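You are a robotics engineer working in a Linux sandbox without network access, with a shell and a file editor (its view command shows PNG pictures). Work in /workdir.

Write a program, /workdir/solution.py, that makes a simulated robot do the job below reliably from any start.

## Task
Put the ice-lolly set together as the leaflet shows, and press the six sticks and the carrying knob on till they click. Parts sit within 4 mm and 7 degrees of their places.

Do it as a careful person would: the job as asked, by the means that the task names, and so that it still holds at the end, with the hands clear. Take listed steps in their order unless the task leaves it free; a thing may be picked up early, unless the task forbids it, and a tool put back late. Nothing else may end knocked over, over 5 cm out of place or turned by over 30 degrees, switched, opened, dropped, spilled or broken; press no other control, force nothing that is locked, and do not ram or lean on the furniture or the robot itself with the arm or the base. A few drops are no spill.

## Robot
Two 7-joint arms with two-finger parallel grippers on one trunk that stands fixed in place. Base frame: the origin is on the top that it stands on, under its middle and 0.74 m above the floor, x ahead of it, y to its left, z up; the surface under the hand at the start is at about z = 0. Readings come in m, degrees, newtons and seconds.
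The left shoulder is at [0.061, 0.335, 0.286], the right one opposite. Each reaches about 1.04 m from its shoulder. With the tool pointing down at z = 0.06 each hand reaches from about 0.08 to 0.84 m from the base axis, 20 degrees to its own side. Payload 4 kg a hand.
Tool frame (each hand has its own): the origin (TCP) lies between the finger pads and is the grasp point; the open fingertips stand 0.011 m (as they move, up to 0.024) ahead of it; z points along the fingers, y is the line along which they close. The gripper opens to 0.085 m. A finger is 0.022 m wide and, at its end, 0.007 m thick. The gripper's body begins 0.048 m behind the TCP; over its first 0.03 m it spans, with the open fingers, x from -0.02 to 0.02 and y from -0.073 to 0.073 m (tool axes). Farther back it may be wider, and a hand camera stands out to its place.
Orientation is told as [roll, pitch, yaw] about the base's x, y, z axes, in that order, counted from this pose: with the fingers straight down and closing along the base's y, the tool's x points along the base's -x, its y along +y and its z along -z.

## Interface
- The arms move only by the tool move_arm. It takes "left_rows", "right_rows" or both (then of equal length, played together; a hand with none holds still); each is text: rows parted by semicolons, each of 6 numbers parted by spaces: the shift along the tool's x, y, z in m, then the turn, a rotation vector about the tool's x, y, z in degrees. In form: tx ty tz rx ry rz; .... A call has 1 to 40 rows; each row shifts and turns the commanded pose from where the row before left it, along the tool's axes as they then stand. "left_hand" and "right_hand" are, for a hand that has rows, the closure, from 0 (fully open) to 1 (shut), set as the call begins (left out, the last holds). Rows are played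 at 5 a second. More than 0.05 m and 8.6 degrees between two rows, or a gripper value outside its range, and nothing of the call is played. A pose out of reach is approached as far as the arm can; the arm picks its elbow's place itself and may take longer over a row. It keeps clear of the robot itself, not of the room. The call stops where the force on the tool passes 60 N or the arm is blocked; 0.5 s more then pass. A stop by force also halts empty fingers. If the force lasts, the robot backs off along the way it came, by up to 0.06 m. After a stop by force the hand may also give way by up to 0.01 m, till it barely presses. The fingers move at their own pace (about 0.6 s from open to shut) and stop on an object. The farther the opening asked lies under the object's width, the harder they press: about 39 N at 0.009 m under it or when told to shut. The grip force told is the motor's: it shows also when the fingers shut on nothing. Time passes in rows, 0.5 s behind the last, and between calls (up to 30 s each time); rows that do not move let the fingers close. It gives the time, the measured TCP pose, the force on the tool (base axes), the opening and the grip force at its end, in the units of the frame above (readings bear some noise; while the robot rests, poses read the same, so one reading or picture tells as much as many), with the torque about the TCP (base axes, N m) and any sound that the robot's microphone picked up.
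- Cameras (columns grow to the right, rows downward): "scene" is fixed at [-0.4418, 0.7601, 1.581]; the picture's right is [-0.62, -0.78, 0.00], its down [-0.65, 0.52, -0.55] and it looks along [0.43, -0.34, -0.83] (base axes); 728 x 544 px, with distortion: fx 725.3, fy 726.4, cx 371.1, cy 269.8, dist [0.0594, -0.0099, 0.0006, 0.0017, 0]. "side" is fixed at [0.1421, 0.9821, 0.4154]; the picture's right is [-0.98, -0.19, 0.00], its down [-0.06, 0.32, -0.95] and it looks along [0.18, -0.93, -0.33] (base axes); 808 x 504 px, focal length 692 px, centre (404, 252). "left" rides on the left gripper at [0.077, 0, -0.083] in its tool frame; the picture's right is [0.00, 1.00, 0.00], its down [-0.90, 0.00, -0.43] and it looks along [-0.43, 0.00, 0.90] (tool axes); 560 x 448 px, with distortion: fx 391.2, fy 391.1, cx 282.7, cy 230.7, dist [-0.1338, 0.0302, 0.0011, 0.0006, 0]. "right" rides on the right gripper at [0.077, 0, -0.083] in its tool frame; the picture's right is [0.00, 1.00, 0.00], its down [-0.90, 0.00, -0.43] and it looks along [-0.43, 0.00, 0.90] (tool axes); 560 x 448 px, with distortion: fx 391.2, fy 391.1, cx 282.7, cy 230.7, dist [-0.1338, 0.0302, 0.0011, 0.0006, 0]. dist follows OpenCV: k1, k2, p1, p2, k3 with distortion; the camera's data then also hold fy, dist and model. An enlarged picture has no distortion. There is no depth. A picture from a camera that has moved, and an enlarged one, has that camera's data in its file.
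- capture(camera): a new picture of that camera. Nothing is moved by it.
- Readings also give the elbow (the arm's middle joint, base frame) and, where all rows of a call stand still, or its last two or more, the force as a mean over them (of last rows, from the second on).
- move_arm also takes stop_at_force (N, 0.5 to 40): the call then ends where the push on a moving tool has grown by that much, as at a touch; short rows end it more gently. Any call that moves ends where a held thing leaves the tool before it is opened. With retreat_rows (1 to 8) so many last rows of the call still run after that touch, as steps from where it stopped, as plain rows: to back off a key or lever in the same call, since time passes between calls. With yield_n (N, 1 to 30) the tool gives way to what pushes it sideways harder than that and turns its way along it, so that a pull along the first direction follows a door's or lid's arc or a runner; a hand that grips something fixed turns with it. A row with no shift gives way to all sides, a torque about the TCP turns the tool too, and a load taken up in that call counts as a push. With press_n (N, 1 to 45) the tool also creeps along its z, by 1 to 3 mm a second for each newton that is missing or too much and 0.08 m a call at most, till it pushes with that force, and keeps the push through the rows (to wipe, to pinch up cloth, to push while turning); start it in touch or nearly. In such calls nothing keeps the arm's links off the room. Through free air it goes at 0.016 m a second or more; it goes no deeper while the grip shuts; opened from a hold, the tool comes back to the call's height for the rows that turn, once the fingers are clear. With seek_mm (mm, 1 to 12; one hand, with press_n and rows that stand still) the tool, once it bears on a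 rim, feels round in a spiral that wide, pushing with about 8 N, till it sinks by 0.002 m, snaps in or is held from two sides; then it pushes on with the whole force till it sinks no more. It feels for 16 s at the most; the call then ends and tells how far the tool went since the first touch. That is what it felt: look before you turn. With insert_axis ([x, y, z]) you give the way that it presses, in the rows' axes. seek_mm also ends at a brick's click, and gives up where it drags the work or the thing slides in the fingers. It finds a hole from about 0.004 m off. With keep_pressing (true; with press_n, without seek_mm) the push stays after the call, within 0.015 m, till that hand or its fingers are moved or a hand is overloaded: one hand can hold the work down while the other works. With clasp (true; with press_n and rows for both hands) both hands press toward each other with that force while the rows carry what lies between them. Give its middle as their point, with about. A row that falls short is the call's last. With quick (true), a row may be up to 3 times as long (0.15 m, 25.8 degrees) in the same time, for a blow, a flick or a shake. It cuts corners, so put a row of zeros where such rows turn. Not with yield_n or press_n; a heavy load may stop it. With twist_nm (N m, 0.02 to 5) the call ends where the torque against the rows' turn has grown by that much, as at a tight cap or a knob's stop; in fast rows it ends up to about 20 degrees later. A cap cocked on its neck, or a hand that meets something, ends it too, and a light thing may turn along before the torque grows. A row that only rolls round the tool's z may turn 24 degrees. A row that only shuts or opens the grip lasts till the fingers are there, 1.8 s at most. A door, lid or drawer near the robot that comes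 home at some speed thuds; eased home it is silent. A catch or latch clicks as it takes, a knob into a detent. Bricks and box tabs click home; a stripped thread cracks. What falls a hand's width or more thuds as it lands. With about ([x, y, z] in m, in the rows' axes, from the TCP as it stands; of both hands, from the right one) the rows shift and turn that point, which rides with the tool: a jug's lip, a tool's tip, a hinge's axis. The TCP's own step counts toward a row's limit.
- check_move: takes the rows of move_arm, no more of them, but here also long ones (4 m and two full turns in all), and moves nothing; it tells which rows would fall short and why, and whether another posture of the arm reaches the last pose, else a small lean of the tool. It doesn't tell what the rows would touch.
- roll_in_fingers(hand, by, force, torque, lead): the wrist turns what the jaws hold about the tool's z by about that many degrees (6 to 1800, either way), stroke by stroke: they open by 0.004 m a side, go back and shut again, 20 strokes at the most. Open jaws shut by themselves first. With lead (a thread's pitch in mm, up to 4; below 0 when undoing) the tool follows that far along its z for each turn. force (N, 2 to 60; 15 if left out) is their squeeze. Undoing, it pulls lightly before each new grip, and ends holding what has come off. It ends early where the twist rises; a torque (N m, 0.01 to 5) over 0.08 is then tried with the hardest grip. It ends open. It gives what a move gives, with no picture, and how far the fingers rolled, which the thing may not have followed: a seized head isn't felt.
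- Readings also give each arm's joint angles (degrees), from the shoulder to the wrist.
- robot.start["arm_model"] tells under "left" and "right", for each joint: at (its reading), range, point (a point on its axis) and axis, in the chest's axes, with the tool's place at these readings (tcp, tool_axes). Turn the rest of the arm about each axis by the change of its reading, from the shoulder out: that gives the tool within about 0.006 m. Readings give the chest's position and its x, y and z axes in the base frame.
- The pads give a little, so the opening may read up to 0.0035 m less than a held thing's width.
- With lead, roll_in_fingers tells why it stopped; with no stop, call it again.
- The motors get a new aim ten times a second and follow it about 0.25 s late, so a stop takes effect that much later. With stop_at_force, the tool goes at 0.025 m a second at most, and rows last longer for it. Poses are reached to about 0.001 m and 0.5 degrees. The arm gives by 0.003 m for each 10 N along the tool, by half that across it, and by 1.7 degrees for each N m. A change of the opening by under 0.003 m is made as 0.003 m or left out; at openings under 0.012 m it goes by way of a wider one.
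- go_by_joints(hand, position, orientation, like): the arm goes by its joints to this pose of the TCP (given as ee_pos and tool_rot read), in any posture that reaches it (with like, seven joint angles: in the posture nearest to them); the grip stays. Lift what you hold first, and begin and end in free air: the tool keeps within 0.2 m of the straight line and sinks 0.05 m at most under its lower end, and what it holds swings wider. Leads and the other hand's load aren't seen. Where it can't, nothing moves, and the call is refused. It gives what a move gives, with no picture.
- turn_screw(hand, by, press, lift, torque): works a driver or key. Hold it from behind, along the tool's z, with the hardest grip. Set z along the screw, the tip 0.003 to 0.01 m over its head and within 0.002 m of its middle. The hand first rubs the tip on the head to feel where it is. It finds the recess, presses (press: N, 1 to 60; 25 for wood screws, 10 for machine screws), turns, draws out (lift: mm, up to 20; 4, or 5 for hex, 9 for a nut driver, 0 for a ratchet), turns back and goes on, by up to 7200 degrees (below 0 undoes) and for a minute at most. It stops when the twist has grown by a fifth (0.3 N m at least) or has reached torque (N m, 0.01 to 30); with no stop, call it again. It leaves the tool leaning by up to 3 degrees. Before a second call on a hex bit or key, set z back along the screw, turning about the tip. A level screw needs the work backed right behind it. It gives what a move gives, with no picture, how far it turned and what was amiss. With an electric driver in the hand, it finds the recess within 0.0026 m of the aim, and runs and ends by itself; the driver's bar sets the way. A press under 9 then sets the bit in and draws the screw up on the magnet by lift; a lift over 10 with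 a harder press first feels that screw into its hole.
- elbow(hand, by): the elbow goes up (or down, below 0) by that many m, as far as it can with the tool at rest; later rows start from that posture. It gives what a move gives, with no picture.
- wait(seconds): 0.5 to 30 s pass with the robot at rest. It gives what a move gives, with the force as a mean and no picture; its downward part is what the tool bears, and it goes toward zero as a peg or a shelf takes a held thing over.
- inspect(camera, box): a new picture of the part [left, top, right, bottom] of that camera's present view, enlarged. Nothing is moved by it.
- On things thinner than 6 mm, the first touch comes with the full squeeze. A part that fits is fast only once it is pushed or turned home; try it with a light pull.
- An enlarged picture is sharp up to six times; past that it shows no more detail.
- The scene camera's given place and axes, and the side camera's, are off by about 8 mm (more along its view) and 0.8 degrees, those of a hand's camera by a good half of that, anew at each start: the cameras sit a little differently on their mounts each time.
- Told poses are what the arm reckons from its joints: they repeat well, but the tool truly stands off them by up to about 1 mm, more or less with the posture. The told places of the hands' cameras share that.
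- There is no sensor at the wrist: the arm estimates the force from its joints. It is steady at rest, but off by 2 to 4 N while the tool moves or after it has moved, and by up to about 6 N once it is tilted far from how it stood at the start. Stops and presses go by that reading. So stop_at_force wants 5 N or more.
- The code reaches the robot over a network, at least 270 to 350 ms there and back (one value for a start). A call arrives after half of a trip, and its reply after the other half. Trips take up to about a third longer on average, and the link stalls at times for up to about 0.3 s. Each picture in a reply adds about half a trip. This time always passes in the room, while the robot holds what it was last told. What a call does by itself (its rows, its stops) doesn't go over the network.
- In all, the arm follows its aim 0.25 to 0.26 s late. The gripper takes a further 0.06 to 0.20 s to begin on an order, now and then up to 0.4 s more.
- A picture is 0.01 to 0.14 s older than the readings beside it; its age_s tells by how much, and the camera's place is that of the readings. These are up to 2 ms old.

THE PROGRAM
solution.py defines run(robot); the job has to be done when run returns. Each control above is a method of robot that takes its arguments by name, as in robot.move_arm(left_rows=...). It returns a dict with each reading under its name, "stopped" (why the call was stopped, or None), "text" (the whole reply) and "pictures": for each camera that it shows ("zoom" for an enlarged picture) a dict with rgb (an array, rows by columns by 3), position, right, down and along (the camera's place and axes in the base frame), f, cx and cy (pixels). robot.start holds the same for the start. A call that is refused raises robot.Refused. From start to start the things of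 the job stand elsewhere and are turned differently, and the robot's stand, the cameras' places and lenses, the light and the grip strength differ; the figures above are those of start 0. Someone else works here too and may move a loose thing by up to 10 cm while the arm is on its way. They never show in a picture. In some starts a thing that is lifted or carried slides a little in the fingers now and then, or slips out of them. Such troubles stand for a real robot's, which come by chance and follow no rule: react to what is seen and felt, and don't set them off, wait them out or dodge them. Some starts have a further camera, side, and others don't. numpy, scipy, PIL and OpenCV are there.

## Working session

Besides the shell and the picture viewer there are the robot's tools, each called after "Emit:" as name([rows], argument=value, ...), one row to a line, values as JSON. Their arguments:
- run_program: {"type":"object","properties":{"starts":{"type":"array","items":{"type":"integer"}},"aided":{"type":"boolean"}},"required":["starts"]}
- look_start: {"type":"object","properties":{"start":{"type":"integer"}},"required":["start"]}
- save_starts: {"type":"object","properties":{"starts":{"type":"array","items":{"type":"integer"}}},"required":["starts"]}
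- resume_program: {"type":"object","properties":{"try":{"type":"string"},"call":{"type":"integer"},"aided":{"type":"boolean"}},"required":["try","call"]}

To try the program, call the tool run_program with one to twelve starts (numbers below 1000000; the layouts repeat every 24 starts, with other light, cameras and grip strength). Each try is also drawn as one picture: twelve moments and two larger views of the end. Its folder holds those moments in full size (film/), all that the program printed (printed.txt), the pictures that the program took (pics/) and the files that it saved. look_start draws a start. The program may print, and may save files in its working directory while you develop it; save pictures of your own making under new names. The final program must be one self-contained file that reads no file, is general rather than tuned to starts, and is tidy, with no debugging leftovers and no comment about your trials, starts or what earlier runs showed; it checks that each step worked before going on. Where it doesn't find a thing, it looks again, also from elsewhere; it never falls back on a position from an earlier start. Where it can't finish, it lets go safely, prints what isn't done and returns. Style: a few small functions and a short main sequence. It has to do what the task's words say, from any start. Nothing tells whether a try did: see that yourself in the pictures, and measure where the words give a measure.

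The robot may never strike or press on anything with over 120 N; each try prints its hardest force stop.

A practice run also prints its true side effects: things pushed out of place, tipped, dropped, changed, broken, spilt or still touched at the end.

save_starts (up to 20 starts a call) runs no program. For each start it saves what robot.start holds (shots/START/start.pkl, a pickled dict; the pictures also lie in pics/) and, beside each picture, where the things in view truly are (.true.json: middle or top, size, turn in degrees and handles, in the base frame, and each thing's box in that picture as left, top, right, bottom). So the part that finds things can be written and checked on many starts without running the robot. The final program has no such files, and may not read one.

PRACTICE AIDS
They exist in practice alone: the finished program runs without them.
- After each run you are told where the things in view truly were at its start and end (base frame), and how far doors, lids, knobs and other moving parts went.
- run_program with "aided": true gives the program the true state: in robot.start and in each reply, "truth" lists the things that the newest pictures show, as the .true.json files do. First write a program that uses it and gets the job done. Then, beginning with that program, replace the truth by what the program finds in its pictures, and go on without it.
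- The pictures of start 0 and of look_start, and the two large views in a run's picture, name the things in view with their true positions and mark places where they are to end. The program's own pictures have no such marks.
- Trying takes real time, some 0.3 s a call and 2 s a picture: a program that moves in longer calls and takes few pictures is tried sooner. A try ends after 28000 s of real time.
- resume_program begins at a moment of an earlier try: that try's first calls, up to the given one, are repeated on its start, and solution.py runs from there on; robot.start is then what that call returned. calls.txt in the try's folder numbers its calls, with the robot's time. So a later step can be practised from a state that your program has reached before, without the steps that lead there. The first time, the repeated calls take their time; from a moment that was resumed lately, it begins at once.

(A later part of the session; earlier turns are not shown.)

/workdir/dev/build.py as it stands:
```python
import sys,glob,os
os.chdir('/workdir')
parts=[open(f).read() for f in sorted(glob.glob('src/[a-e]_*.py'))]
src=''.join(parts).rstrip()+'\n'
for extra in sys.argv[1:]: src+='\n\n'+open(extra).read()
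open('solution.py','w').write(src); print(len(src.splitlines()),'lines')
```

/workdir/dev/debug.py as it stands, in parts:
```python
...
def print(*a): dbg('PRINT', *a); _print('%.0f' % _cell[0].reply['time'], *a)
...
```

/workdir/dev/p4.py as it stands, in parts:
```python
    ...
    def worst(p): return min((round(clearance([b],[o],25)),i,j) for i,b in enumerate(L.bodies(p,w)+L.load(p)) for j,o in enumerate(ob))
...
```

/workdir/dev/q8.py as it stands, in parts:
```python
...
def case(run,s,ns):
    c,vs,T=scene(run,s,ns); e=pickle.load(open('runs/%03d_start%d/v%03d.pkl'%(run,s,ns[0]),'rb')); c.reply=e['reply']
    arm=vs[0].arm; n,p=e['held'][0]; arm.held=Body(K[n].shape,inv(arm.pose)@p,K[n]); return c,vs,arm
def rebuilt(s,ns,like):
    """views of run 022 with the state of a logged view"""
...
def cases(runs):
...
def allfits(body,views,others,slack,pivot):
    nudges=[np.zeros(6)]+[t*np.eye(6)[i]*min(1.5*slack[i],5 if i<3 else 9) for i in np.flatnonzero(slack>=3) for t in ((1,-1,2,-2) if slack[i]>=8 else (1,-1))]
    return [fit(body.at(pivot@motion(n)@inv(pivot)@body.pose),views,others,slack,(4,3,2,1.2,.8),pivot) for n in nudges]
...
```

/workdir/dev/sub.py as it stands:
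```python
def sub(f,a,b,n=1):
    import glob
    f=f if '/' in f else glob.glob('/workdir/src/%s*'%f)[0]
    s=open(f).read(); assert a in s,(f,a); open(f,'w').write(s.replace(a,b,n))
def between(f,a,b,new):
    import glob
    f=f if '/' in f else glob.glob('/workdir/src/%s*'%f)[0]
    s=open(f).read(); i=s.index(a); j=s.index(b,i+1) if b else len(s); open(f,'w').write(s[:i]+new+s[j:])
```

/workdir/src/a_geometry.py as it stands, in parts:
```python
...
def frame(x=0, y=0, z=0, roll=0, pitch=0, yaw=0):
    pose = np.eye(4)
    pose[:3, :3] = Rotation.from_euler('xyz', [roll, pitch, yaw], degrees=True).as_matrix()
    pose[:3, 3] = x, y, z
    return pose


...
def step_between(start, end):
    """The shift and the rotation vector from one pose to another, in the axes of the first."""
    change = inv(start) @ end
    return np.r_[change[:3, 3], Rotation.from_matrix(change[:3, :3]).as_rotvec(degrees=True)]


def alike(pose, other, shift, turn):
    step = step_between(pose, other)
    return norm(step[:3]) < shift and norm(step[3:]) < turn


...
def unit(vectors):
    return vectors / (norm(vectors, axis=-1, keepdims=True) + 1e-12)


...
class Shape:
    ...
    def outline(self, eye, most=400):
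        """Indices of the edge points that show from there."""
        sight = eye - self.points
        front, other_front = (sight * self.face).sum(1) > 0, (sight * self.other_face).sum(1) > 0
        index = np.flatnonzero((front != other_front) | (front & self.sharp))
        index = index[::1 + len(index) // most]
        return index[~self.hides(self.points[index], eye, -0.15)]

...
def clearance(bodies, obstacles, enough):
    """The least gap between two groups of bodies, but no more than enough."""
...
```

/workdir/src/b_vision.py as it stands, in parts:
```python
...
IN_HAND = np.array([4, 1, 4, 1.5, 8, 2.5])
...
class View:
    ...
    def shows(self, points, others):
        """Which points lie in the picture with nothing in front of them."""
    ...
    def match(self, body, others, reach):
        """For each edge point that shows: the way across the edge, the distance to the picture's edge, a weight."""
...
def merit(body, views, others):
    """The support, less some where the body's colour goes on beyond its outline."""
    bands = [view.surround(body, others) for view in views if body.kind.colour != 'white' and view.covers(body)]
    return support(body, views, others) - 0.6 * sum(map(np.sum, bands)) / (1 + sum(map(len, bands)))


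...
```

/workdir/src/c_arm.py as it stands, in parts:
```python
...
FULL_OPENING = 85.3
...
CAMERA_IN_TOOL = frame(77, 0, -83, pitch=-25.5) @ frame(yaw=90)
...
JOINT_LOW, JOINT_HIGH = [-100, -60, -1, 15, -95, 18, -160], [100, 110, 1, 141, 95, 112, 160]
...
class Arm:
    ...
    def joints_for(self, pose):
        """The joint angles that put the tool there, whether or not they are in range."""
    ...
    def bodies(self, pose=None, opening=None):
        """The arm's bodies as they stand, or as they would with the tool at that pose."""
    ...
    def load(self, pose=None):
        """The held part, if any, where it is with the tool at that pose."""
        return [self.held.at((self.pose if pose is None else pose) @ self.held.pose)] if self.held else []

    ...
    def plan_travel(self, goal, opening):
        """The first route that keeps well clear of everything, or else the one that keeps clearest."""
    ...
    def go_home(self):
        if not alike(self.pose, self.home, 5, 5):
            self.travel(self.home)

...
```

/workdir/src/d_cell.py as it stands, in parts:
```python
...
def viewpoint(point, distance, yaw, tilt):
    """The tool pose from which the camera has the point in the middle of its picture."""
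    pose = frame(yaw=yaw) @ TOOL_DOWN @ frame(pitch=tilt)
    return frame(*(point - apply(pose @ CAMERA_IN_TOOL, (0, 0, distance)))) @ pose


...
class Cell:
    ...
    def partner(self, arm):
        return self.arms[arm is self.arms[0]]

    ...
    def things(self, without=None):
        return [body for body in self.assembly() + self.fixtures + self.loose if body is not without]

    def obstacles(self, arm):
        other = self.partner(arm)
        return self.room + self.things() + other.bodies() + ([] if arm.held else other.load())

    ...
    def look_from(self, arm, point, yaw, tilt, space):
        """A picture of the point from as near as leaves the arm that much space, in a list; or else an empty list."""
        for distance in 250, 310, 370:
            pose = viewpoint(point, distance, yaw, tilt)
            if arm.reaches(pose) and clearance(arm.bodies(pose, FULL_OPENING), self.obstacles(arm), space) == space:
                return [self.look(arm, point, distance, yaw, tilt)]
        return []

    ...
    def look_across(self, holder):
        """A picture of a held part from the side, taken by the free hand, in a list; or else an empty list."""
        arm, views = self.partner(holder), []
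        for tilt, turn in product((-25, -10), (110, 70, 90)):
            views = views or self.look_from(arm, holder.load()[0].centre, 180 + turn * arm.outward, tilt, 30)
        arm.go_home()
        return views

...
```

```bash
cd /workdir; cat > dev/q9.py <<'E'
from q8 import *
import collections
n=0
for run,s,ns,name in cases([23,17]):
    if 'stick' not in name: continue
    c,vs,holder=case(run,s,ns[:1]); arm=c.partner(holder)
    if holder.held.pose[2,2]>-.7 or holder.side!='left': continue
    n+=1
    if n%5!=4: continue
    pt=holder.load()[0].centre; obs=c.obstacles(arm); print(run,s,name,pt.round(),holder.joints_for(holder.pose).round())
    for t in (-40,-25):
      for u in (50,70,90,110,130):
        row=[]
        for d in (310,370,430):
            pose=viewpoint(pt,d,180+u*arm.outward,t); j=arm.joints_for(pose); bad=[i for i in range(7) if not JOINT_LOW[i]<j[i]<JOINT_HIGH[i]]
            g=[(clearance(arm.bodies(pose,FULL_OPENING),[o],99),i) for i,o in enumerate(obs)]; g=min(g); o=obs[g[1]]
            row.append('%s c%.0f(%s)'%(['j%d=%.0f'%(i,j[i]) for i in bad],g[0],o.kind.name if o.kind else g[1] if g[1]<8 else g[1]-len(obs)))
        print('  ',t,u,row)
E
export OMP_NUM_THREADS=1 OPENBLAS_NUM_THREADS=1; time python3 dev/q9.py
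```

```text
17 49 white stick [247.  71. 165.] [-53.   8.   0. 117.  -1.  54.  36.]
   -40 50 ['[] c40(2)', '[] c21(2)', '[] c11(2)']
   -40 70 ['[] c47(7)', '[] c48(7)', '[] c33(1)']
   -40 90 ['[] c47(7)', '[] c44(7)', '[] c2(1)']
   -40 110 ["['j3=145'] c-49(1)", "['j3=142'] c40(7)", '[] c0(4)']
   -40 130 ["['j0=113', 'j3=141'] c-49(1)", "['j0=138'] c-38(1)", "['j0=164'] c34(1)"]
   -25 50 ['[] c19(2)', '[] c-19(2)', '[] c-56(2)']
   -25 70 ['[] c22(-4)', '[] c5(2)', '[] c-11(2)']
   -25 90 ['[] c25(-4)', '[] c39(1)', '[] c44(7)']
   -25 110 ["['j6=164'] c-26(1)", "['j6=161'] c-49(1)", '[] c-49(1)']
   -25 130 ['[] c-24(1)', '[] c-49(1)', "['j0=109'] c-49(1)"]
17 67 green stick [324.  70. 166.] [-46.  17.   0. 107.   2.  59.  41.]
   -40 50 ['[] c17(0)', '[] c-18(0)', '[] c-49(0)']
   -40 70 ['[] c43(7)', '[] c36(2)', '[] c19(2)']
   -40 90 ['[] c47(-4)', '[] c55(7)', '[] c2(1)']
   -40 110 ['[] c42(1)', '[] c44(7)', '[] c32(1)']
   -40 130 ["['j3=142'] c-49(1)", '[] c-49(1)', "['j0=141'] c-48(1)"]
   -25 50 ['[] c6(2)', '[] c-21(2)', '[] c-59(2)']
   -25 70 ['[] c17(2)', '[] c-20(2)', '[] c-54(2)']
   -25 90 ['[] c23(-4)', '[] c23(2)', '[] c33(2)']
   -25 110 ['[] c18(-4)', '[] c13(1)', '[] c16(1)']
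   -25 130 ["['j6=-161'] c7(1)", '[] c-48(1)', '[] c-49(1)']
17 70 white stick [297.  71. 165.] [-48.  13.   0. 112.   1.  55.  41.]
   -40 50 ['[] c29(2)', '[] c9(0)', '[] c-26(0)']
   -40 70 ['[] c42(7)', '[] c44(7)', '[] c28(2)']
   -40 90 ['[] c52(-4)', '[] c52(7)', '[] c2(1)']
   -40 110 ["['j3=142'] c18(1)", '[] c43(7)', '[] c32(1)']
   -40 130 ["['j3=142'] c-49(1)", "['j0=115'] c-49(1)", "['j0=154'] c-22(1)"]
   -25 50 ['[] c11(2)', '[] c-20(2)', '[] c-58(2)']
   -25 70 ['[] c18(-4)', '[] c-15(2)', '[] c-45(2)']
   -25 90 ['[] c28(-4)', '[] c47(2)', '[] c46(7)']
   -25 110 ['[] c15(1)', '[] c-12(1)', '[] c-11(1)']
   -25 130 ['[] c-7(1)', '[] c-49(1)', '[] c-49(1)']
23 85 white stick [246.  72. 166.] [-54.   9.   0. 118.  -0.  53.  36.]
   -40 50 ['[] c40(2)', '[] c21(2)', '[] c11(2)']
   -40 70 ['[] c47(7)', '[] c48(7)', '[] c33(1)']
   -40 90 ['[] c47(7)', '[] c44(7)', '[] c3(1)']
   -40 110 ["['j3=145'] c-48(1)", "['j3=142'] c40(7)", '[] c-1(4)']
   -40 130 ["['j0=113'] c-49(1)", "['j0=138'] c-38(1)", "['j0=164'] c34(1)"]
   -25 50 ['[] c18(2)', '[] c-20(2)', '[] c-57(2)']
   -25 70 ['[] c19(-4)', '[] c5(2)', '[] c-11(2)']
   -25 90 ['[] c27(-4)', '[] c38(1)', '[] c44(7)']
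   -25 110 ["['j6=165'] c-26(1)", "['j6=162'] c-49(1)", '[] c-49(1)']
   -25 130 ['[] c-23(1)', '[] c-49(1)', "['j0=109'] c-49(1)"]
real	0m6.664s
user	0m6.199s
sys	0m0.354s
```

```bash
cd /workdir; cat > dev/q10.py <<'E'
from q8 import *
rows=[]
for run,s,ns,name in cases([16,17,18,19,23]):
    if len(ns)!=2: continue
    c,vs,holder=case(run,s,ns); part=holder.load()[0]; pv=holder.pose@frame(z=12); o=c.things()
    F=allfits(part,vs,o,IN_HAND,pv); M=np.array([merit(f,vs,o) for f in F]); b=F[M.argmax()]
    far=[m for f,m in zip(F,M) if not alike(f.pose,b.pose,99,7)]
    rows.append((abs(unit(part.centre-vs[1].eye)@holder.pose[:3,1]),name,M.max(),M.max()-max(far,default=0)))
for name in sorted({r[1] for r in rows}):
    print(name,' '.join('%.2f:%.2f/%.2f'%(r[0],r[2],r[3]) for r in sorted(rows) if r[1]==name))
E
export OMP_NUM_THREADS=1 OPENBLAS_NUM_THREADS=1; time python3 dev/q10.py
```

```text
green stick 0.17:0.40/0.11 0.24:0.40/0.08 0.25:0.39/0.03 0.26:0.42/0.14 0.26:0.42/0.07 0.26:0.43/0.09 0.26:0.45/0.15 0.26:0.40/0.07 0.26:0.41/0.06 0.26:0.41/0.20 0.26:0.37/0.04 0.27:0.39/0.12 0.27:0.41/0.13 0.27:0.43/0.20 0.27:0.37/0.12 0.27:0.39/0.16 0.28:0.41/0.06 0.28:0.36/0.03 0.28:0.40/0.14 0.29:0.34/0.05 0.30:0.44/0.12 0.30:0.38/0.07 0.30:0.39/0.12 0.33:0.36/0.13 0.34:0.42/0.19 0.44:0.39/0.11 0.44:0.40/0.12
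knob 0.25:0.54/0.31 0.29:0.40/0.47 0.74:0.57/0.42 0.74:0.58/0.44 0.75:0.51/0.40 0.76:0.48/0.38 0.76:0.46/0.38 0.77:0.49/0.39 0.77:0.47/0.39
pink mould 0.00:0.36/0.21 0.00:0.44/0.14 0.01:0.40/0.27 0.07:0.49/0.31 0.26:0.43/0.32 0.26:0.36/0.35 0.26:0.48/0.35 0.27:0.41/0.19 0.27:0.34/0.22 0.27:0.46/0.36 0.30:0.19/0.08 0.73:0.60/0.43 0.73:0.44/0.34 0.74:0.46/0.38
rack 0.49:0.70/0.51 0.50:0.71/0.50 0.50:0.60/0.41 0.50:0.72/0.50 0.60:0.68/0.35 0.61:0.72/0.49 0.63:0.65/0.45 0.63:0.74/0.54 0.73:0.68/0.46 0.73:0.74/0.51 0.74:0.72/0.55 0.74:0.73/0.52 0.74:0.71/0.56
white stick 0.00:0.42/0.09 0.00:0.40/0.10 0.00:0.42/0.08 0.01:0.29/0.05 0.01:0.29/0.08 0.07:0.45/0.18 0.08:0.46/0.10 0.08:0.41/0.06 0.08:0.46/0.17 0.09:0.39/0.01 0.21:0.45/0.20 0.24:0.40/0.08 0.25:0.43/0.05 0.26:0.46/0.14 0.26:0.37/0.01 0.26:0.37/0.03 0.26:0.40/0.21 0.26:0.38/0.08 0.26:0.38/0.11 0.26:0.34/0.11 0.26:0.49/0.14 0.26:0.41/0.13 0.26:0.45/0.17 0.26:0.41/0.09 0.26:0.41/0.12 0.26:0.37/0.07 0.26:0.47/0.12 0.27:0.40/0.09 0.27:0.37/0.19 0.27:0.40/0.14 0.27:0.39/0.10 0.27:0.37/0.13 0.27:0.55/0.17 0.27:0.35/0.03 0.27:0.34/0.10 0.30:0.38/0.09 0.32:0.39/0.08 0.42:0.39/0.13 0.44:0.52/0.35
yellow mould 0.07:0.44/0.20 0.08:0.42/0.26 0.21:0.49/0.33 0.24:0.37/0.36 0.24:0.30/0.15 0.25:0.31/0.16 0.26:0.41/0.21 0.26:0.46/0.31 0.27:0.43/0.27 0.27:0.47/0.31 0.27:0.50/0.30 0.28:0.43/0.23 0.32:0.44/0.36 0.68:0.52/0.38 0.71:0.58/0.57 0.72:0.59/0.45 0.73:0.49/0.41 0.74:0.50/0.31
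real	1m30.998s
user	1m20.740s
sys	0m2.078s
```

```bash
cd /workdir; cat > dev/q11.py <<'E'
from q8 import *
def stats(body,views,others):
    found,shown=np.zeros(3),np.zeros(3)
    for v in views:
        _,ac,mis,sc,w=v.match(body,others,2.5); sh=(ac@body.pose[:3,:3])**2
        found+=np.sqrt(w)/(1+(mis/np.maximum(.7,1.1/sc))**4)@sh; shown+=sh.sum(0)
    return found,shown,merit(body,views,others)
out=[]
def add(tag,name,c,vs,holder):
    part=holder.load()[0]; pv=holder.pose@frame(z=12); o=c.things(); e=dict(tag=tag,name=name,obl=abs(unit(part.centre-vs[-1].eye)@holder.pose[:3,1]))
    for k in range(1,len(vs)+1):
        F=allfits(part,vs[:k],o,IN_HAND,pv); e[k]=[(step_between(part.pose,f.pose),step_between(pv,f.pose@inv(part.pose)@pv),*stats(f,vs[:k],o)) for f in F]
    out.append(e)
for s,ns,like in ((85,[439,444],396),(85,[466,471],396),(86,[455,460],405),(86,[482,487],405),(86,[469,473],405)):
    add((22,s,ns),'white stick',*rebuilt(s,ns,like))
for run,s,ns,name in cases([16,17,18,19,23]):
    if 'stick' in name and len(ns)<3:
        c,vs,h=case(run,s,ns)
        if h.held.pose[2,2]<-.7: add((run,s,ns),name,c,vs,h)
pickle.dump(out,open('v/hold.pkl','wb')); print(len(out))
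E
export OMP_NUM_THREADS=1 OPENBLAS_NUM_THREADS=1; time python3 dev/q11.py; cat > dev/q12.py <<'E'
import pickle,numpy as np
from numpy.linalg import norm
D=pickle.load(open('/workdir/v/hold.pkl','rb'))
S=np.array([4,1,4,1.5,8,2.5])
R={'now':lambda i,st,pv,f,s,m:m-.02*(i>0),
   'mean':lambda i,st,pv,f,s,m:f.sum()/(s.sum()+15)-.02*(i>0),
   'both':lambda i,st,pv,f,s,m:(m+f.sum()/(s.sum()+15))/2-.02*(i>0),
   'm+60':lambda i,st,pv,f,s,m:f.sum()/(s.sum()+60)-.01*(i>0),
   'm+150':lambda i,st,pv,f,s,m:1.5*f.sum()/(s.sum()+150)-.01*(i>0),
   'prior':lambda i,st,pv,f,s,m:m-.02*norm(pv/S),
   'bothprior':lambda i,st,pv,f,s,m:(m+f.sum()/(s.sum()+15))/2-.015*norm(pv/S)}
def pick(F,r):
    M=np.array([r(i,*f) for i,f in enumerate(F)]); b=F[M.argmax()][0]
    return b,M.max()-max([m for f,m in zip(F,M) if abs(f[0][4]-b[4])>7],default=0)
for k,r in R.items():
    two=[(e,pick(e[2],r),pick(e[2],R['now'])[0],pick(e[1],r)[0]) for e in D if 2 in e]
    mg=np.array([t[1][1] for t in two])
    diff=[(t[0]['tag'],round(t[2][4]),round(t[1][0][4])) for t in two if abs(t[1][0][4]-t[2][4])>4]
    bad1=[(round(t[1][0][4]),round(t[3][4])) for t in two if abs(t[1][0][4]-t[3][4])>5]
    trig=[round(pick(e[1],r)[0][4]) for e in D if 2 not in e and abs(pick(e[1],r)[0][4])>5]
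    print(k,len(two),'margins',np.percentile(mg,[0,5,10,25,50]).round(3),'\n  two-view changes',diff,'\n  single wrong',len(bad1),bad1,'\n  new triggers',trig)
E
python3 dev/q12.py
```

```text
196
now 71 margins [0.014 0.037 0.051 0.083 0.109] 
  two-view changes [] 
  single wrong 14 [(0, -19), (-11, 0), (0, -20), (0, -20), (0, -19), (0, -20), (0, -17), (1, -18), (0, 18), (0, 19), (-1, 18), (3, 19), (-2, 17), (0, -18)] 
  new triggers []
mean 71 margins [0.001 0.029 0.051 0.069 0.111] 
  two-view changes [((22, 86, [482, 487]), 0, -14)] 
  single wrong 7 [(-14, 0), (-11, 0), (-1, -20), (0, -17), (0, 19), (-2, 17), (-3, -16)] 
  new triggers [9, 6, 7, 8, -17, 7, -12]
both 71 margins [0.023 0.042 0.045 0.081 0.115] 
  two-view changes [] 
  single wrong 8 [(-11, 0), (0, -20), (0, -17), (0, 18), (0, 19), (0, 19), (-2, 17), (0, -18)] 
  new triggers [8, -17]
m+60 71 margins [0.002 0.022 0.037 0.053 0.086] 
  two-view changes [((22, 86, [482, 487]), 0, -14), ((16, 44, [509, 514]), 7, 12)] 
  single wrong 6 [(-14, 0), (-11, 0), (-1, -20), (0, -17), (0, 19), (-3, -16)] 
  new triggers [9, 8]
m+150 71 margins [0.012 0.028 0.04  0.06  0.096] 
  two-view changes [((22, 86, [482, 487]), 0, -14)] 
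  single wrong 5 [(-14, 0), (-11, 0), (0, -17), (0, 19), (-3, -16)] 
  new triggers [8]
prior 71 margins [0.02  0.041 0.054 0.087 0.122] 
  two-view changes [((16, 44, [509, 514]), 7, 12)] 
  single wrong 9 [(0, -19), (-11, 0), (0, -20), (0, -17), (1, 18), (0, 19), (3, 19), (-2, 17), (-1, -18)] 
  new triggers [8]
bothprior 71 margins [0.025 0.045 0.054 0.074 0.112] 
  two-view changes [((16, 44, [509, 514]), 7, 12)] 
  single wrong 6 [(-11, 0), (0, -20), (0, -17), (0, 19), (3, 19), (-2, 17)] 
  new triggers [8]
real	2m8.006s
user	1m57.014s
sys	0m2.098s
```

```bash
cd /workdir; python3 - <<'E'
import sys; sys.path.insert(0,'dev')
from sub import *
between('d_','    def look_across','    def calibrate','''    def look_across(self, holder):
        """A picture of a held part by the free hand, in a list, or else an empty list; best not edge on to the jaws."""
        def slant(way):
            return min(0.4, abs((viewpoint(np.zeros(3), 0, *way) @ CAMERA_IN_TOOL)[:3, 2] @ holder.pose[:3, 1]))

        arm, views = self.partner(holder), []
        ways = [(180 + turn * arm.outward, tilt) for tilt in (-25, -40, -10) for turn in (110, 70, 90, 130, 50)]
        for yaw, tilt in sorted(ways, key=slant, reverse=True):
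            views = views or self.look_from(arm, holder.load()[0].centre, yaw, tilt, 30)
        arm.go_home()
        return views

''')
E
cat > dev/q13.py <<'E'
from q8 import *
import collections
tab=collections.Counter(); worst={}
for run,s,ns,name in cases([17,19,23]):
    c,vs,holder=case(run,s,ns[:1]); arm=c.partner(holder)
    if holder.held.pose[2,2]>-.7 or not alike(arm.pose,arm.home,9,9): continue
    if 'mould' in name and ns[0]%3: continue
    got=[]
    def look(a,point,d,yaw,tilt):
        pose=viewpoint(np.array(point),d,yaw,tilt)
        try: st=a.plan_travel(pose,FULL_OPENING); r=len(st)
        except Setback: r='NOWAY'
        v=cp.copy(vs[0]); v.arm=a; v.told=pose@CAMERA_IN_TOOL; v.blockers=a.bodies(pose,85)[:1]+holder.bodies()
        p,_=v.outline(holder.load()[0]); sh=v.shows(p,c.things()).mean()
        got.append((round((yaw-180)*a.outward),tilt,d,r,abs(v.pose[:3,2]@holder.pose[:3,1]),sh,a.joints_for(pose))); return 1
    c.look=look; arm.go_home=lambda:None; t=time.process_time(); c.look_across(holder)
    key=(name[-11:] if 'stick' in name else name[-5:],holder.side,got[0][:4] if got else None); tab[key]+=1
    if got: worst.setdefault(key,[]).append((got[0][4],got[0][5],time.process_time()-t,got[0][6]))
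for k,v in sorted(tab.items(),key=str): print(*k,v,*(['slant %.2f shown %.2f t%.0f'%(min(x[0] for x in worst[k]),min(x[1] for x in worst[k]),max(x[2] for x in worst[k])),worst[k][0][3].round()] if k in worst else []))
E
export OMP_NUM_THREADS=1 OPENBLAS_NUM_THREADS=1; time timeout 570 python3 dev/q13.py
```

```text
green stick left (110, -40, 310, 2) 12 slant 0.31 shown 0.63 t0 [ 21. -16.   0. 139.  50.  39.  96.]
green stick left (110, -40, 310, 3) 4 slant 0.33 shown 0.59 t1 [ 23.  -6.   0. 132.  53.  36.  94.]
green stick left (130, -40, 310, 3) 4 slant 0.59 shown 0.65 t4 [  70.   -4.    0.  130.  -41.   19. -125.]
green stick left (130, -40, 370, 2) 1 slant 0.63 shown 0.69 t0 [ 11. -34.   0. 141.  34.  45. 123.]
green stick left (70, -40, 310, 3) 10 slant 0.31 shown 0.59 t5 [ -2.  18.   0. 105.  38.  78.  53.]
green stick right (110, -40, 310, 2) 2 slant 0.31 shown 0.61 t0 [  8. -17.   0. 140. -48.  58. -75.]
green stick right (130, -25, 370, 2) 14 slant 0.44 shown 0.53 t0 [ -17.  -36.    0.  123.  -14.   71. -145.]
green stick right (70, -40, 310, 3) 1 slant 0.32 shown 0.63 t2 [  3.  18.   0. 105. -37.  78. -53.]
knob right (110, -25, 310, 2) 14 slant 0.72 shown 0.26 t0 [  -4.  -24.    0.  126.  -24.   69. -107.]
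knob right (130, -25, 370, 2) 1 slant 0.57 shown 0.56 t0 [  15.  -44.    0.  124.  -23.   89. -116.]
mould left (110, -25, 310, 2) 2 slant 0.72 shown 0.59 t0 [ 41.  -8.   0. 120.  16.  47. 142.]
mould left (110, -25, 310, 3) 5 slant 0.70 shown 0.59 t3 [ 38.   0.   0. 113.  18.  47. 138.]
mould left (110, -40, 310, 2) 2 slant 0.35 shown 0.70 t0 [  5.  -5.   0. 136.  55.  45.  76.]
mould left (110, -40, 310, 3) 2 slant 0.32 shown 0.70 t0 [ 33.  -2.   0. 133.  58.  27.  95.]
mould left (50, -40, 310, 3) 7 slant 0.54 shown 0.66 t7 [24. 27.  0. 94. 39. 76. 58.]
mould left (70, -25, 310, 3) 4 slant 0.72 shown 0.42 t2 [ 29.   4.   0. 109.  27.  66.  88.]
mould left (70, -40, 310, 3) 6 slant 0.31 shown 0.71 t6 [ 17.  21.   0. 104.  45.  66.  64.]
mould right (130, -25, 370, 3) 1 slant 0.50 shown 0.62 t2 [-99. -32.   0. 126.  20.  71. 127.]
rack left (110, -25, 250, 3) 1 slant 0.50 shown 0.78 t2 [ 44.   2.   0. 122.  19.  35. 141.]
rack left (110, -25, 310, 2) 3 slant 0.63 shown 0.75 t1 [ 39.  -6.   0. 122.  18.  44. 138.]
rack left (110, -25, 310, 3) 3 slant 0.60 shown 0.77 t2 [ 43.  -3.   0. 119.  16.  43. 143.]
rack left (70, -25, 310, 3) 5 slant 0.72 shown 0.68 t2 [ 26.   9.   0. 106.  28.  65.  84.]
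rack right (110, -25, 310, 2) 1 slant 0.76 shown 0.74 t0 [  -5.  -23.    0.  132.  -26.   62. -104.]
white stick left (110, -40, 310, 2) 2 slant 0.36 shown 0.66 t0 [  1. -17.   0. 140.  49.  52.  81.]
white stick left (110, -40, 370, 2) 2 slant 0.31 shown 0.64 t0 [  2. -28.   0. 140.  44.  60.  92.]
white stick left (50, -40, 310, 3) 12 slant 0.52 shown 0.68 t6 [16. 23.  0. 96. 36. 82. 53.]
white stick left (70, -40, 250, 3) 1 slant 0.30 shown 0.74 t2 [  7.  14.   0. 116.  43.  68.  54.]
white stick left (70, -40, 310, 3) 3 slant 0.31 shown 0.65 t3 [  8.  14.   0. 110.  42.  71.  59.]
white stick right (110, -40, 310, 2) 4 slant 0.31 shown 0.66 t0 [ 55.  -9.   0. 135. -32.  81. -42.]
white stick right (110, -40, 370, 2) 2 slant 0.32 shown 0.65 t0 [ 38. -24.   0. 138. -38.  82. -61.]
white stick right (130, -25, 370, 2) 9 slant 0.46 shown 0.54 t0 [-99. -33.   0. 123.  19.  74. 128.]
white stick right (50, -40, 310, 3) 6 slant 0.58 shown 0.66 t8 [ 12.  22.   0.  98. -23.  93. -32.]
white stick right (70, -40, 310, 3) 4 slant 0.31 shown 0.66 t3 [ 26.  19.   0. 103. -27.  89. -36.]
real	5m1.356s
user	4m34.667s
sys	0m2.122s
```

```bash
cd /workdir; python3 - <<'E'
import sys; sys.path.insert(0,'dev')
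from sub import *
between('d_','    def look_across','    def calibrate','''    def look_across(self, holder):
        """A picture of a held part by the free hand, in a list, or else an empty list; best not edge on to the jaws."""
        def slant(way):
            return min(0.2, abs((viewpoint(np.zeros(3), 0, *way) @ CAMERA_IN_TOOL)[:3, 2] @ holder.pose[:3, 1]))

        arm, views = self.partner(holder), []
        ways = (110, -25), (70, -25), (90, -25), (70, -40), (90, -40), (110, -40), (110, -10), (70, -10), (90, -10)
        for yaw, tilt in sorted([(180 + turn * arm.outward, tilt) for turn, tilt in ways], key=slant, reverse=True):
            views = views or self.look_from(arm, holder.load()[0].centre, yaw, tilt, 30)
        arm.go_home()
        return views

''')
E
export OMP_NUM_THREADS=1 OPENBLAS_NUM_THREADS=1; time timeout 570 python3 dev/q13.py
```

```text
green stick left (110, -25, 370, 2) 15 slant 0.25 shown 0.48 t0 [ 15. -20.   0. 118.  22.  69. 119.]
green stick left (110, -25, 370, 3) 7 slant 0.27 shown 0.50 t1 [ 33.  -7.   0. 109.  17.  59. 136.]
green stick left (70, -40, 310, 3) 9 slant 0.29 shown 0.59 t2 [  8.  18.   0. 105.  41.  73.  60.]
green stick right (110, -25, 370, 2) 16 slant 0.21 shown 0.50 t0 [ 12. -21.   0. 118. -25.  80. -94.]
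green stick right (70, -40, 310, 3) 1 slant 0.38 shown 0.67 t2 [  6.  25.   0.  93. -36.  83. -53.]
knob right (110, -25, 310, 2) 14 slant 0.72 shown 0.26 t0 [  -4.  -24.    0.  126.  -24.   69. -107.]
knob right (110, -25, 370, 2) 1 slant 0.36 shown 0.62 t0 [ 28. -27.   0. 120. -25.  90. -81.]
mould left (110, -25, 310, 2) 2 slant 0.72 shown 0.59 t0 [ 41.  -8.   0. 120.  16.  47. 142.]
mould left (110, -25, 310, 3) 5 slant 0.70 shown 0.59 t3 [ 38.   0.   0. 113.  18.  47. 138.]
mould left (110, -25, 370, 2) 3 slant 0.26 shown 0.63 t0 [ 18. -10.   0. 114.  22.  62. 119.]
mould left (110, -25, 370, 3) 3 slant 0.26 shown 0.65 t1 [ 40.  -4.   0. 110.  15.  54. 143.]
mould left (70, -25, 310, 3) 4 slant 0.72 shown 0.42 t2 [ 29.   4.   0. 109.  27.  66.  88.]
mould left (70, -40, 310, 2) 1 slant 0.32 shown 0.71 t0 [ -2.   9.   0. 120.  39.  73.  48.]
mould left (70, -40, 310, 3) 10 slant 0.25 shown 0.71 t3 [ 21.  12.   0. 117.  48.  61.  63.]
mould right (110, -25, 370, 2) 1 slant 0.27 shown 0.68 t0 [ -23.  -33.    0.  126.  -19.   70. -129.]
rack left (110, -25, 250, 3) 1 slant 0.50 shown 0.78 t2 [ 44.   2.   0. 122.  19.  35. 141.]
rack left (110, -25, 310, 2) 3 slant 0.63 shown 0.75 t1 [ 39.  -6.   0. 122.  18.  44. 138.]
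rack left (110, -25, 310, 3) 3 slant 0.60 shown 0.77 t2 [ 43.  -3.   0. 119.  16.  43. 143.]
rack left (70, -25, 310, 3) 5 slant 0.72 shown 0.68 t2 [ 26.   9.   0. 106.  28.  65.  84.]
rack right (110, -25, 310, 2) 1 slant 0.76 shown 0.74 t0 [  -5.  -23.    0.  132.  -26.   62. -104.]
white stick left (110, -25, 370, 2) 2 slant 0.31 shown 0.51 t0 [ 19. -20.   0. 118.  21.  67. 123.]
white stick left (70, -40, 250, 3) 1 slant 0.30 shown 0.74 t2 [  7.  14.   0. 116.  43.  68.  54.]
white stick left (70, -40, 310, 2) 4 slant 0.30 shown 0.64 t2 [ 10.   9.   0. 117.  43.  69.  58.]
white stick left (70, -40, 310, 3) 13 slant 0.23 shown 0.64 t3 [ 10.   9.   0. 117.  43.  69.  58.]
white stick right (110, -25, 370, 2) 23 slant 0.21 shown 0.51 t0 [ 51. -26.   0. 121. -21.  98. -60.]
white stick right (70, -40, 310, 3) 2 slant 0.39 shown 0.67 t2 [ 26.  19.   0. 103. -27.  89. -36.]
real	2m40.039s
user	2m28.147s
sys	0m2.046s
```

```bash
cd /workdir; cat > dev/across.py <<'E'
# dev: takes the second view at the first check of every part
_ch = check_hold; _done = set()
def check_hold(cell, arm, views):
    was = cell.wary
    if len(views) == 1 and len(cell.built) not in _done:
        _done.add(len(cell.built)); cell.wary = True
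    try: return _ch(cell, arm, views)
    finally: cell.wary = was
E
python3 dev/build.py dev/debug.py dev/across.py; awk 'length>120 {print FILENAME": "FNR": "length}' src/*.py
```

```text
1672 lines
```

Emit:
run_program(starts=[85,86,81,90,91,92])

```text
start 85: the program ran to its end; ended at 1339 s after 613 calls; force stops 0; side effects: none; picture: runs/024_start85/film.png
truly, at the start (base frame, m): lolly stand middle [0.285, 0.07, 0.049], turned -90.0 degrees; lolly rack middle [0.208, 0.33, 0.037], turned -89.0 degrees; pink lolly mould middle [0.392, 0.495, 0.043], turned -124.0 degrees; pink lolly mould middle [0.448, 0.349, 0.043], turned -86.0 degrees; pink lolly mould middle [0.386, 0.34, 0.051], turned -90.0 degrees; yellow lolly mould middle [0.406, 0.132, 0.043], turned 54.0 degrees; yellow lolly mould middle [0.522, 0.454, 0.043], turned 15.0 degrees; yellow lolly mould middle [0.168, 0.145, 0.043], turned 169.0 degrees; white lolly stick middle [0.325, -0.2, 0.055], turned -90.0 degrees; white lolly stick middle [0.163, -0.033, 0.015], turned 83.0 degrees; white lolly stick middle [0.397, -0.06, 0.015], turned -116.0 degrees; green lolly stick middle [0.168, 0.07, 0.015], turned -123.0 degrees; green lolly stick middle [0.188, -0.23, 0.015], turned 35.0 degrees; green lolly stick middle [0.362, -0.39, 0.015], turned 175.0 degrees; carrying knob middle [0.261, -0.125, 0.061], turned -90.0 degrees; leaflet middle [0.55, 0.07, 0.133], turned -90.0 degrees
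truly, at the end (base frame, m): lolly stand middle [0.286, 0.071, 0.049], turned -90.0 degrees; lolly rack middle [0.287, 0.071, 0.104], turned -90.0 degrees; pink lolly mould middle [0.248, 0.138, 0.064], turned 90.0 degrees; pink lolly mould middle [0.246, 0.006, 0.064], turned -90.0 degrees; pink lolly mould middle [0.247, 0.072, 0.064], turned -89.0 degrees; yellow lolly mould middle [0.326, 0.07, 0.064], turned 89.0 degrees; yellow lolly mould middle [0.327, 0.138, 0.064], turned -90.0 degrees; yellow lolly mould middle [0.327, 0.004, 0.064], turned 89.0 degrees; white lolly stick middle [0.248, 0.139, 0.1], turned -89.0 degrees; white lolly stick middle [0.246, 0.005, 0.1], turned 89.0 degrees; white lolly stick middle [0.247, 0.072, 0.1], turned 90.0 degrees; green lolly stick middle [0.327, 0.005, 0.101], turned 90.0 degrees; green lolly stick middle [0.327, 0.139, 0.101], turned 90.0 degrees; green lolly stick middle [0.326, 0.07, 0.101], turned 89.0 degrees; carrying knob middle [0.287, 0.071, 0.142], turned -62.0 degrees; leaflet middle [0.546, 0.298, 0.833], turned -90.0 degrees
1338 The set is put together.
real 2164

start 86: the program ran to its end; ended at 1256 s after 607 calls; force stops 0; side effects: none; picture: runs/024_start86/film.png
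truly, at the start (base frame, m): lolly stand middle [0.285, 0.07, 0.049], turned -90.0 degrees; lolly rack middle [0.19, 0.375, 0.037], turned -90.0 degrees; pink lolly mould middle [0.276, 0.527, 0.043], turned 5.0 degrees; pink lolly mould middle [0.115, 0.104, 0.043], turned 105.0 degrees; pink lolly mould middle [0.395, 0.131, 0.043], turned 91.0 degrees; yellow lolly mould middle [0.31, 0.324, 0.051], turned -85.0 degrees; yellow lolly mould middle [0.489, 0.365, 0.043], turned 117.0 degrees; yellow lolly mould middle [0.432, 0.513, 0.043], turned -117.0 degrees; white lolly stick middle [0.325, -0.2, 0.055], turned -90.0 degrees; white lolly stick middle [0.143, -0.039, 0.015], turned -76.0 degrees; white lolly stick middle [0.504, -0.209, 0.015], turned -178.0 degrees; green lolly stick middle [0.242, -0.356, 0.015], turned 1.0 degrees; green lolly stick middle [0.272, -0.197, 0.015], turned -158.0 degrees; green lolly stick middle [0.408, -0.052, 0.015], turned 104.0 degrees; carrying knob middle [0.261, -0.125, 0.061], turned -90.0 degrees; mould block middle [0.341, 0.327, 0.018], turned -85.0 degrees
truly, at the end (base frame, m): lolly stand middle [0.285, 0.07, 0.049], turned -89.0 degrees; lolly rack middle [0.285, 0.07, 0.104], turned -89.0 degrees; pink lolly mould middle [0.244, 0.135, 0.064], turned -89.0 degrees; pink lolly mould middle [0.247, 0.003, 0.064], turned 91.0 degrees; pink lolly mould middle [0.245, 0.069, 0.064], turned 90.0 degrees; yellow lolly mould middle [0.326, 0.005, 0.064], turned -89.0 degrees; yellow lolly mould middle [0.326, 0.071, 0.064], turned 91.0 degrees; yellow lolly mould middle [0.325, 0.136, 0.064], turned 90.0 degrees; white lolly stick middle [0.247, 0.004, 0.1], turned -88.0 degrees; white lolly stick middle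 [0.244, 0.135, 0.1], turned 92.0 degrees; white lolly stick middle [0.245, 0.07, 0.1], turned 90.0 degrees; green lolly stick middle [0.325, 0.136, 0.101], turned 90.0 degrees; green lolly stick middle [0.326, 0.005, 0.101], turned 91.0 degrees; green lolly stick middle [0.326, 0.071, 0.101], turned 91.0 degrees; carrying knob middle [0.285, 0.07, 0.142], turned -62.0 degrees; leaflet middle [0.546, 0.298, 0.833], turned -90.0 degrees
840 the green stick has to be laid down in the open first
1256 The set is put together.
real 2151

start 81: the program ran to its end; ended at 1188 s after 568 calls; force stops 0; side effects: none; picture: runs/024_start81/film.png
truly, at the start (base frame, m): lolly stand middle [0.357, 0.023, 0.049], turned -104.0 degrees; lolly rack middle [0.23, 0.325, 0.037], turned -85.0 degrees; pink lolly mould middle [0.374, 0.365, 0.051], turned -90.0 degrees; pink lolly mould middle [0.532, 0.332, 0.043], turned -143.0 degrees; pink lolly mould middle [0.436, 0.29, 0.051], turned -90.0 degrees; yellow lolly mould middle [0.466, 0.42, 0.043], turned -148.0 degrees; yellow lolly mould middle [0.345, 0.484, 0.043], turned 89.0 degrees; yellow lolly mould middle [0.436, 0.215, 0.051], turned -90.0 degrees; white lolly stick middle [0.375, -0.25, 0.055], turned -90.0 degrees; white lolly stick middle [0.437, -0.175, 0.055], turned -90.0 degrees; white lolly stick middle [0.467, -0.431, 0.015], turned 83.0 degrees; green lolly stick middle [0.238, -0.318, 0.014], turned -120.0 degrees; green lolly stick middle [0.195, -0.237, 0.015], turned -139.0 degrees; green lolly stick middle [0.272, -0.312, 0.015], turned -51.0 degrees; carrying knob middle [0.311, -0.175, 0.061], turned -90.0 degrees; leaflet middle [0.592, 0.028, 0.133], turned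 -86.0 degrees
truly, at the end (base frame, m): lolly stand middle [0.358, 0.021, 0.049], turned -105.0 degrees; lolly rack middle [0.359, 0.02, 0.104], turned -105.0 degrees; pink lolly mould middle [0.321, 0.03, 0.064], turned -104.0 degrees; pink lolly mould middle [0.336, 0.094, 0.064], turned 75.0 degrees; pink lolly mould middle [0.304, -0.033, 0.064], turned -104.0 degrees; yellow lolly mould middle [0.414, 0.073, 0.064], turned 75.0 degrees; yellow lolly mould middle [0.398, 0.01, 0.064], turned 77.0 degrees; yellow lolly mould middle [0.382, -0.054, 0.064], turned -105.0 degrees; white lolly stick middle [0.336, 0.095, 0.1], turned -104.0 degrees; white lolly stick middle [0.304, -0.032, 0.1], turned -103.0 degrees; white lolly stick middle [0.321, 0.031, 0.1], turned 76.0 degrees; green lolly stick middle [0.382, -0.053, 0.101], turned 74.0 degrees; green lolly stick middle [0.399, 0.011, 0.101], turned 77.0 degrees; green lolly stick middle [0.415, 0.075, 0.101], turned -105.0 degrees; carrying knob middle [0.359, 0.02, 0.142], turned -106.0 degrees; leaflet middle [0.596, 0.248, 0.833], turned -90.0 degrees
1188 The set is put together.
real 2059

start 90: the program ran to its end; ended at 4320 s after 1707 calls; force stops 0; side effects: none; picture: runs/024_start90/film.png
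truly, at the start (base frame, m): lolly stand middle [0.341, 0.094, 0.049], turned -85.0 degrees; lolly rack middle [0.216, 0.417, 0.037], turned -78.0 degrees; pink lolly mould middle [0.356, 0.475, 0.051], turned -93.0 degrees; pink lolly mould middle [0.378, 0.601, 0.043], turned -153.0 degrees; pink lolly mould middle [0.465, 0.157, 0.043], turned 106.0 degrees; yellow lolly mould middle [0.461, 0.22, 0.043], turned 1.0 degrees; yellow lolly mould middle [0.559, 0.463, 0.043], turned 29.0 degrees; yellow lolly mould middle [0.561, 0.385, 0.043], turned -65.0 degrees; white lolly stick middle [0.36, -0.176, 0.055], turned -97.0 degrees; white lolly stick middle [0.198, 0.07, 0.015], turned -161.0 degrees; white lolly stick middle [0.352, -0.343, 0.015], turned 14.0 degrees; green lolly stick middle [0.18, -0.262, 0.015], turned -42.0 degrees; green lolly stick middle [0.565, -0.234, 0.015], turned 25.0 degrees; green lolly stick middle [0.496, -0.14, 0.015], turned 179.0 degrees; carrying knob middle [0.305, -0.095, 0.061], turned -97.0 degrees; mould block middle [0.384, 0.399, 0.018], turned -93.0 degrees
truly, at the end (base frame, m): lolly stand middle [0.343, 0.092, 0.049], turned -85.0 degrees; lolly rack middle [0.344, 0.093, 0.104], turned -85.0 degrees; pink lolly mould middle [0.305, 0.09, 0.064], turned -85.0 degrees; pink lolly mould middle [0.31, 0.023, 0.064], turned 95.0 degrees; pink lolly mould middle [0.298, 0.155, 0.064], turned 95.0 degrees; yellow lolly mould middle [0.384, 0.096, 0.064], turned 94.0 degrees; yellow lolly mould middle [0.378, 0.162, 0.064], turned -85.0 degrees; yellow lolly mould middle [0.391, 0.03, 0.064], turned 96.0 degrees; white lolly stick middle [0.36, -0.176, 0.055], turned -97.0 degrees; white lolly stick middle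 [0.305, 0.089, 0.1], turned 95.0 degrees; white lolly stick middle [0.352, -0.343, 0.015], turned 14.0 degrees; green lolly stick middle [0.378, 0.162, 0.101], turned 94.0 degrees; green lolly stick middle [0.385, 0.095, 0.101], turned 93.0 degrees; green lolly stick middle [0.391, 0.03, 0.101], turned 95.0 degrees; carrying knob middle [0.305, -0.095, 0.061], turned -97.0 degrees; leaflet middle [0.596, 0.348, 0.833], turned -90.0 degrees
62 the right camera could not be calibrated
960 the green stick is not where it was
1478 the rack is not where it was
2051 no white stick was found
2200 no white stick can be taken hold of
2389 no white stick was found
2530 no white stick was found
2727 no white stick was found
2924 no white stick was found
3070 no white stick was found
3265 no white stick was found
3451 no white stick was found
3592 no white stick was found
3784 no white stick was found
3931 no white stick was found
4083 no white stick was found
4281 no white stick was found
4320 Not done: white stick, white stick, knob
real 6636

start 91: the program ran to its end; ended at 1227 s after 586 calls; force stops 0; side effects: none; picture: runs/024_start91/film.png
truly, at the start (base frame, m): lolly stand middle [0.285, 0.07, 0.049], turned -90.0 degrees; lolly rack middle [0.192, 0.345, 0.037], turned -87.0 degrees; pink lolly mould middle [0.301, 0.533, 0.043], turned 57.0 degrees; pink lolly mould middle [0.399, 0.156, 0.043], turned -18.0 degrees; pink lolly mould middle [0.386, 0.34, 0.051], turned -90.0 degrees; yellow lolly mould middle [0.079, 0.115, 0.043], turned 155.0 degrees; yellow lolly mould middle [0.57, 0.347, 0.043], turned 135.0 degrees; yellow lolly mould middle [0.481, 0.322, 0.043], turned 4.0 degrees; white lolly stick middle [0.325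, -0.2, 0.055], turned -90.0 degrees; white lolly stick middle [0.156, 0.08, 0.015], turned 0.0 degrees; white lolly stick middle [0.329, -0.403, 0.015], turned -47.0 degrees; green lolly stick middle [0.146, -0.032, 0.015], turned -151.0 degrees; green lolly stick middle [0.255, -0.26, 0.015], turned 141.0 degrees; green lolly stick middle [0.481, -0.228, 0.015], turned -86.0 degrees; carrying knob middle [0.261, -0.125, 0.061], turned -90.0 degrees; leaflet middle [0.55, 0.07, 0.133], turned -90.0 degrees
truly, at the end (base frame, m): lolly stand middle [0.285, 0.07, 0.049], turned -90.0 degrees; lolly rack middle [0.285, 0.069, 0.104], turned -90.0 degrees; pink lolly mould middle [0.246, 0.004, 0.064], turned -90.0 degrees; pink lolly mould middle [0.245, 0.136, 0.064], turned -90.0 degrees; pink lolly mould middle [0.246, 0.069, 0.064], turned -89.0 degrees; yellow lolly mould middle [0.325, 0.003, 0.064], turned 91.0 degrees; yellow lolly mould middle [0.324, 0.135, 0.064], turned -90.0 degrees; yellow lolly mould middle [0.326, 0.07, 0.064], turned 90.0 degrees; white lolly stick middle [0.245, 0.137, 0.1], turned -90.0 degrees; white lolly stick middle [0.246, 0.003, 0.1], turned 90.0 degrees; white lolly stick middle [0.246, 0.07, 0.1], turned 90.0 degrees; green lolly stick middle [0.324, 0.136, 0.101], turned 89.0 degrees; green lolly stick middle [0.325, 0.003, 0.101], turned 90.0 degrees; green lolly stick middle [0.326, 0.069, 0.101], turned 90.0 degrees; carrying knob middle [0.285, 0.069, 0.142], turned -92.0 degrees; leaflet middle [0.546, 0.298, 0.833], turned -90.0 degrees
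1227 The set is put together.
real 2065

start 92: the program ran to its end; ended at 1549 s after 715 calls; force stops 0; side effects: none; picture: runs/024_start92/film.png
truly, at the start (base frame, m): lolly stand middle [0.335, 0.07, 0.049], turned -90.0 degrees; lolly rack middle [0.211, 0.368, 0.037], turned -101.0 degrees; pink lolly mould middle [0.15, 0.166, 0.043], turned 3.0 degrees; pink lolly mould middle [0.214, 0.145, 0.043], turned -110.0 degrees; pink lolly mould middle [0.374, 0.533, 0.043], turned -119.0 degrees; yellow lolly mould middle [0.534, 0.451, 0.043], turned -121.0 degrees; yellow lolly mould middle [0.427, 0.408, 0.051], turned -88.0 degrees; yellow lolly mould middle [0.499, 0.352, 0.043], turned 119.0 degrees; white lolly stick middle [0.375, -0.2, 0.055], turned -90.0 degrees; white lolly stick middle [0.172, 0.026, 0.015], turned 82.0 degrees; white lolly stick middle [0.39, -0.38, 0.015], turned -130.0 degrees; green lolly stick middle [0.306, -0.39, 0.015], turned -108.0 degrees; green lolly stick middle [0.45, 0.017, 0.015], turned 154.0 degrees; green lolly stick middle [0.312, -0.203, 0.015], turned 44.0 degrees; carrying knob middle [0.311, -0.125, 0.061], turned -90.0 degrees; leaflet middle [0.6, 0.07, 0.133], turned -90.0 degrees
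truly, at the end (base frame, m): lolly stand middle [0.336, 0.07, 0.049], turned -90.0 degrees; lolly rack middle [0.336, 0.07, 0.104], turned -90.0 degrees; pink lolly mould middle [0.297, 0.136, 0.064], turned 90.0 degrees; pink lolly mould middle [0.297, 0.003, 0.064], turned -90.0 degrees; pink lolly mould middle [0.297, 0.069, 0.064], turned -89.0 degrees; yellow lolly mould middle [0.376, 0.005, 0.064], turned 91.0 degrees; yellow lolly mould middle [0.377, 0.07, 0.064], turned -90.0 degrees; yellow lolly mould middle [0.377, 0.137, 0.064], turned 90.0 degrees; white lolly stick middle [0.297, 0.068, 0.1], turned -91.0 degrees; white lolly stick middle [0.297, 0.137, 0.1], turned 91.0 degrees; white lolly stick middle [0.297, 0.003, 0.101], turned 89.0 degrees; green lolly stick middle [0.377, 0.136, 0.101], turned 89.0 degrees; green lolly stick middle [0.377, 0.07, 0.101], turned 90.0 degrees; green lolly stick middle [0.376, 0.005, 0.101], turned 90.0 degrees; carrying knob middle [0.336, 0.07, 0.142], turned -91.0 degrees
180 the left hand did not get hold of the green stick
338 a part slipped out of the fingers
1060 the green stick has to be laid down in the open first
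1549 The set is put together.
real 2512
```

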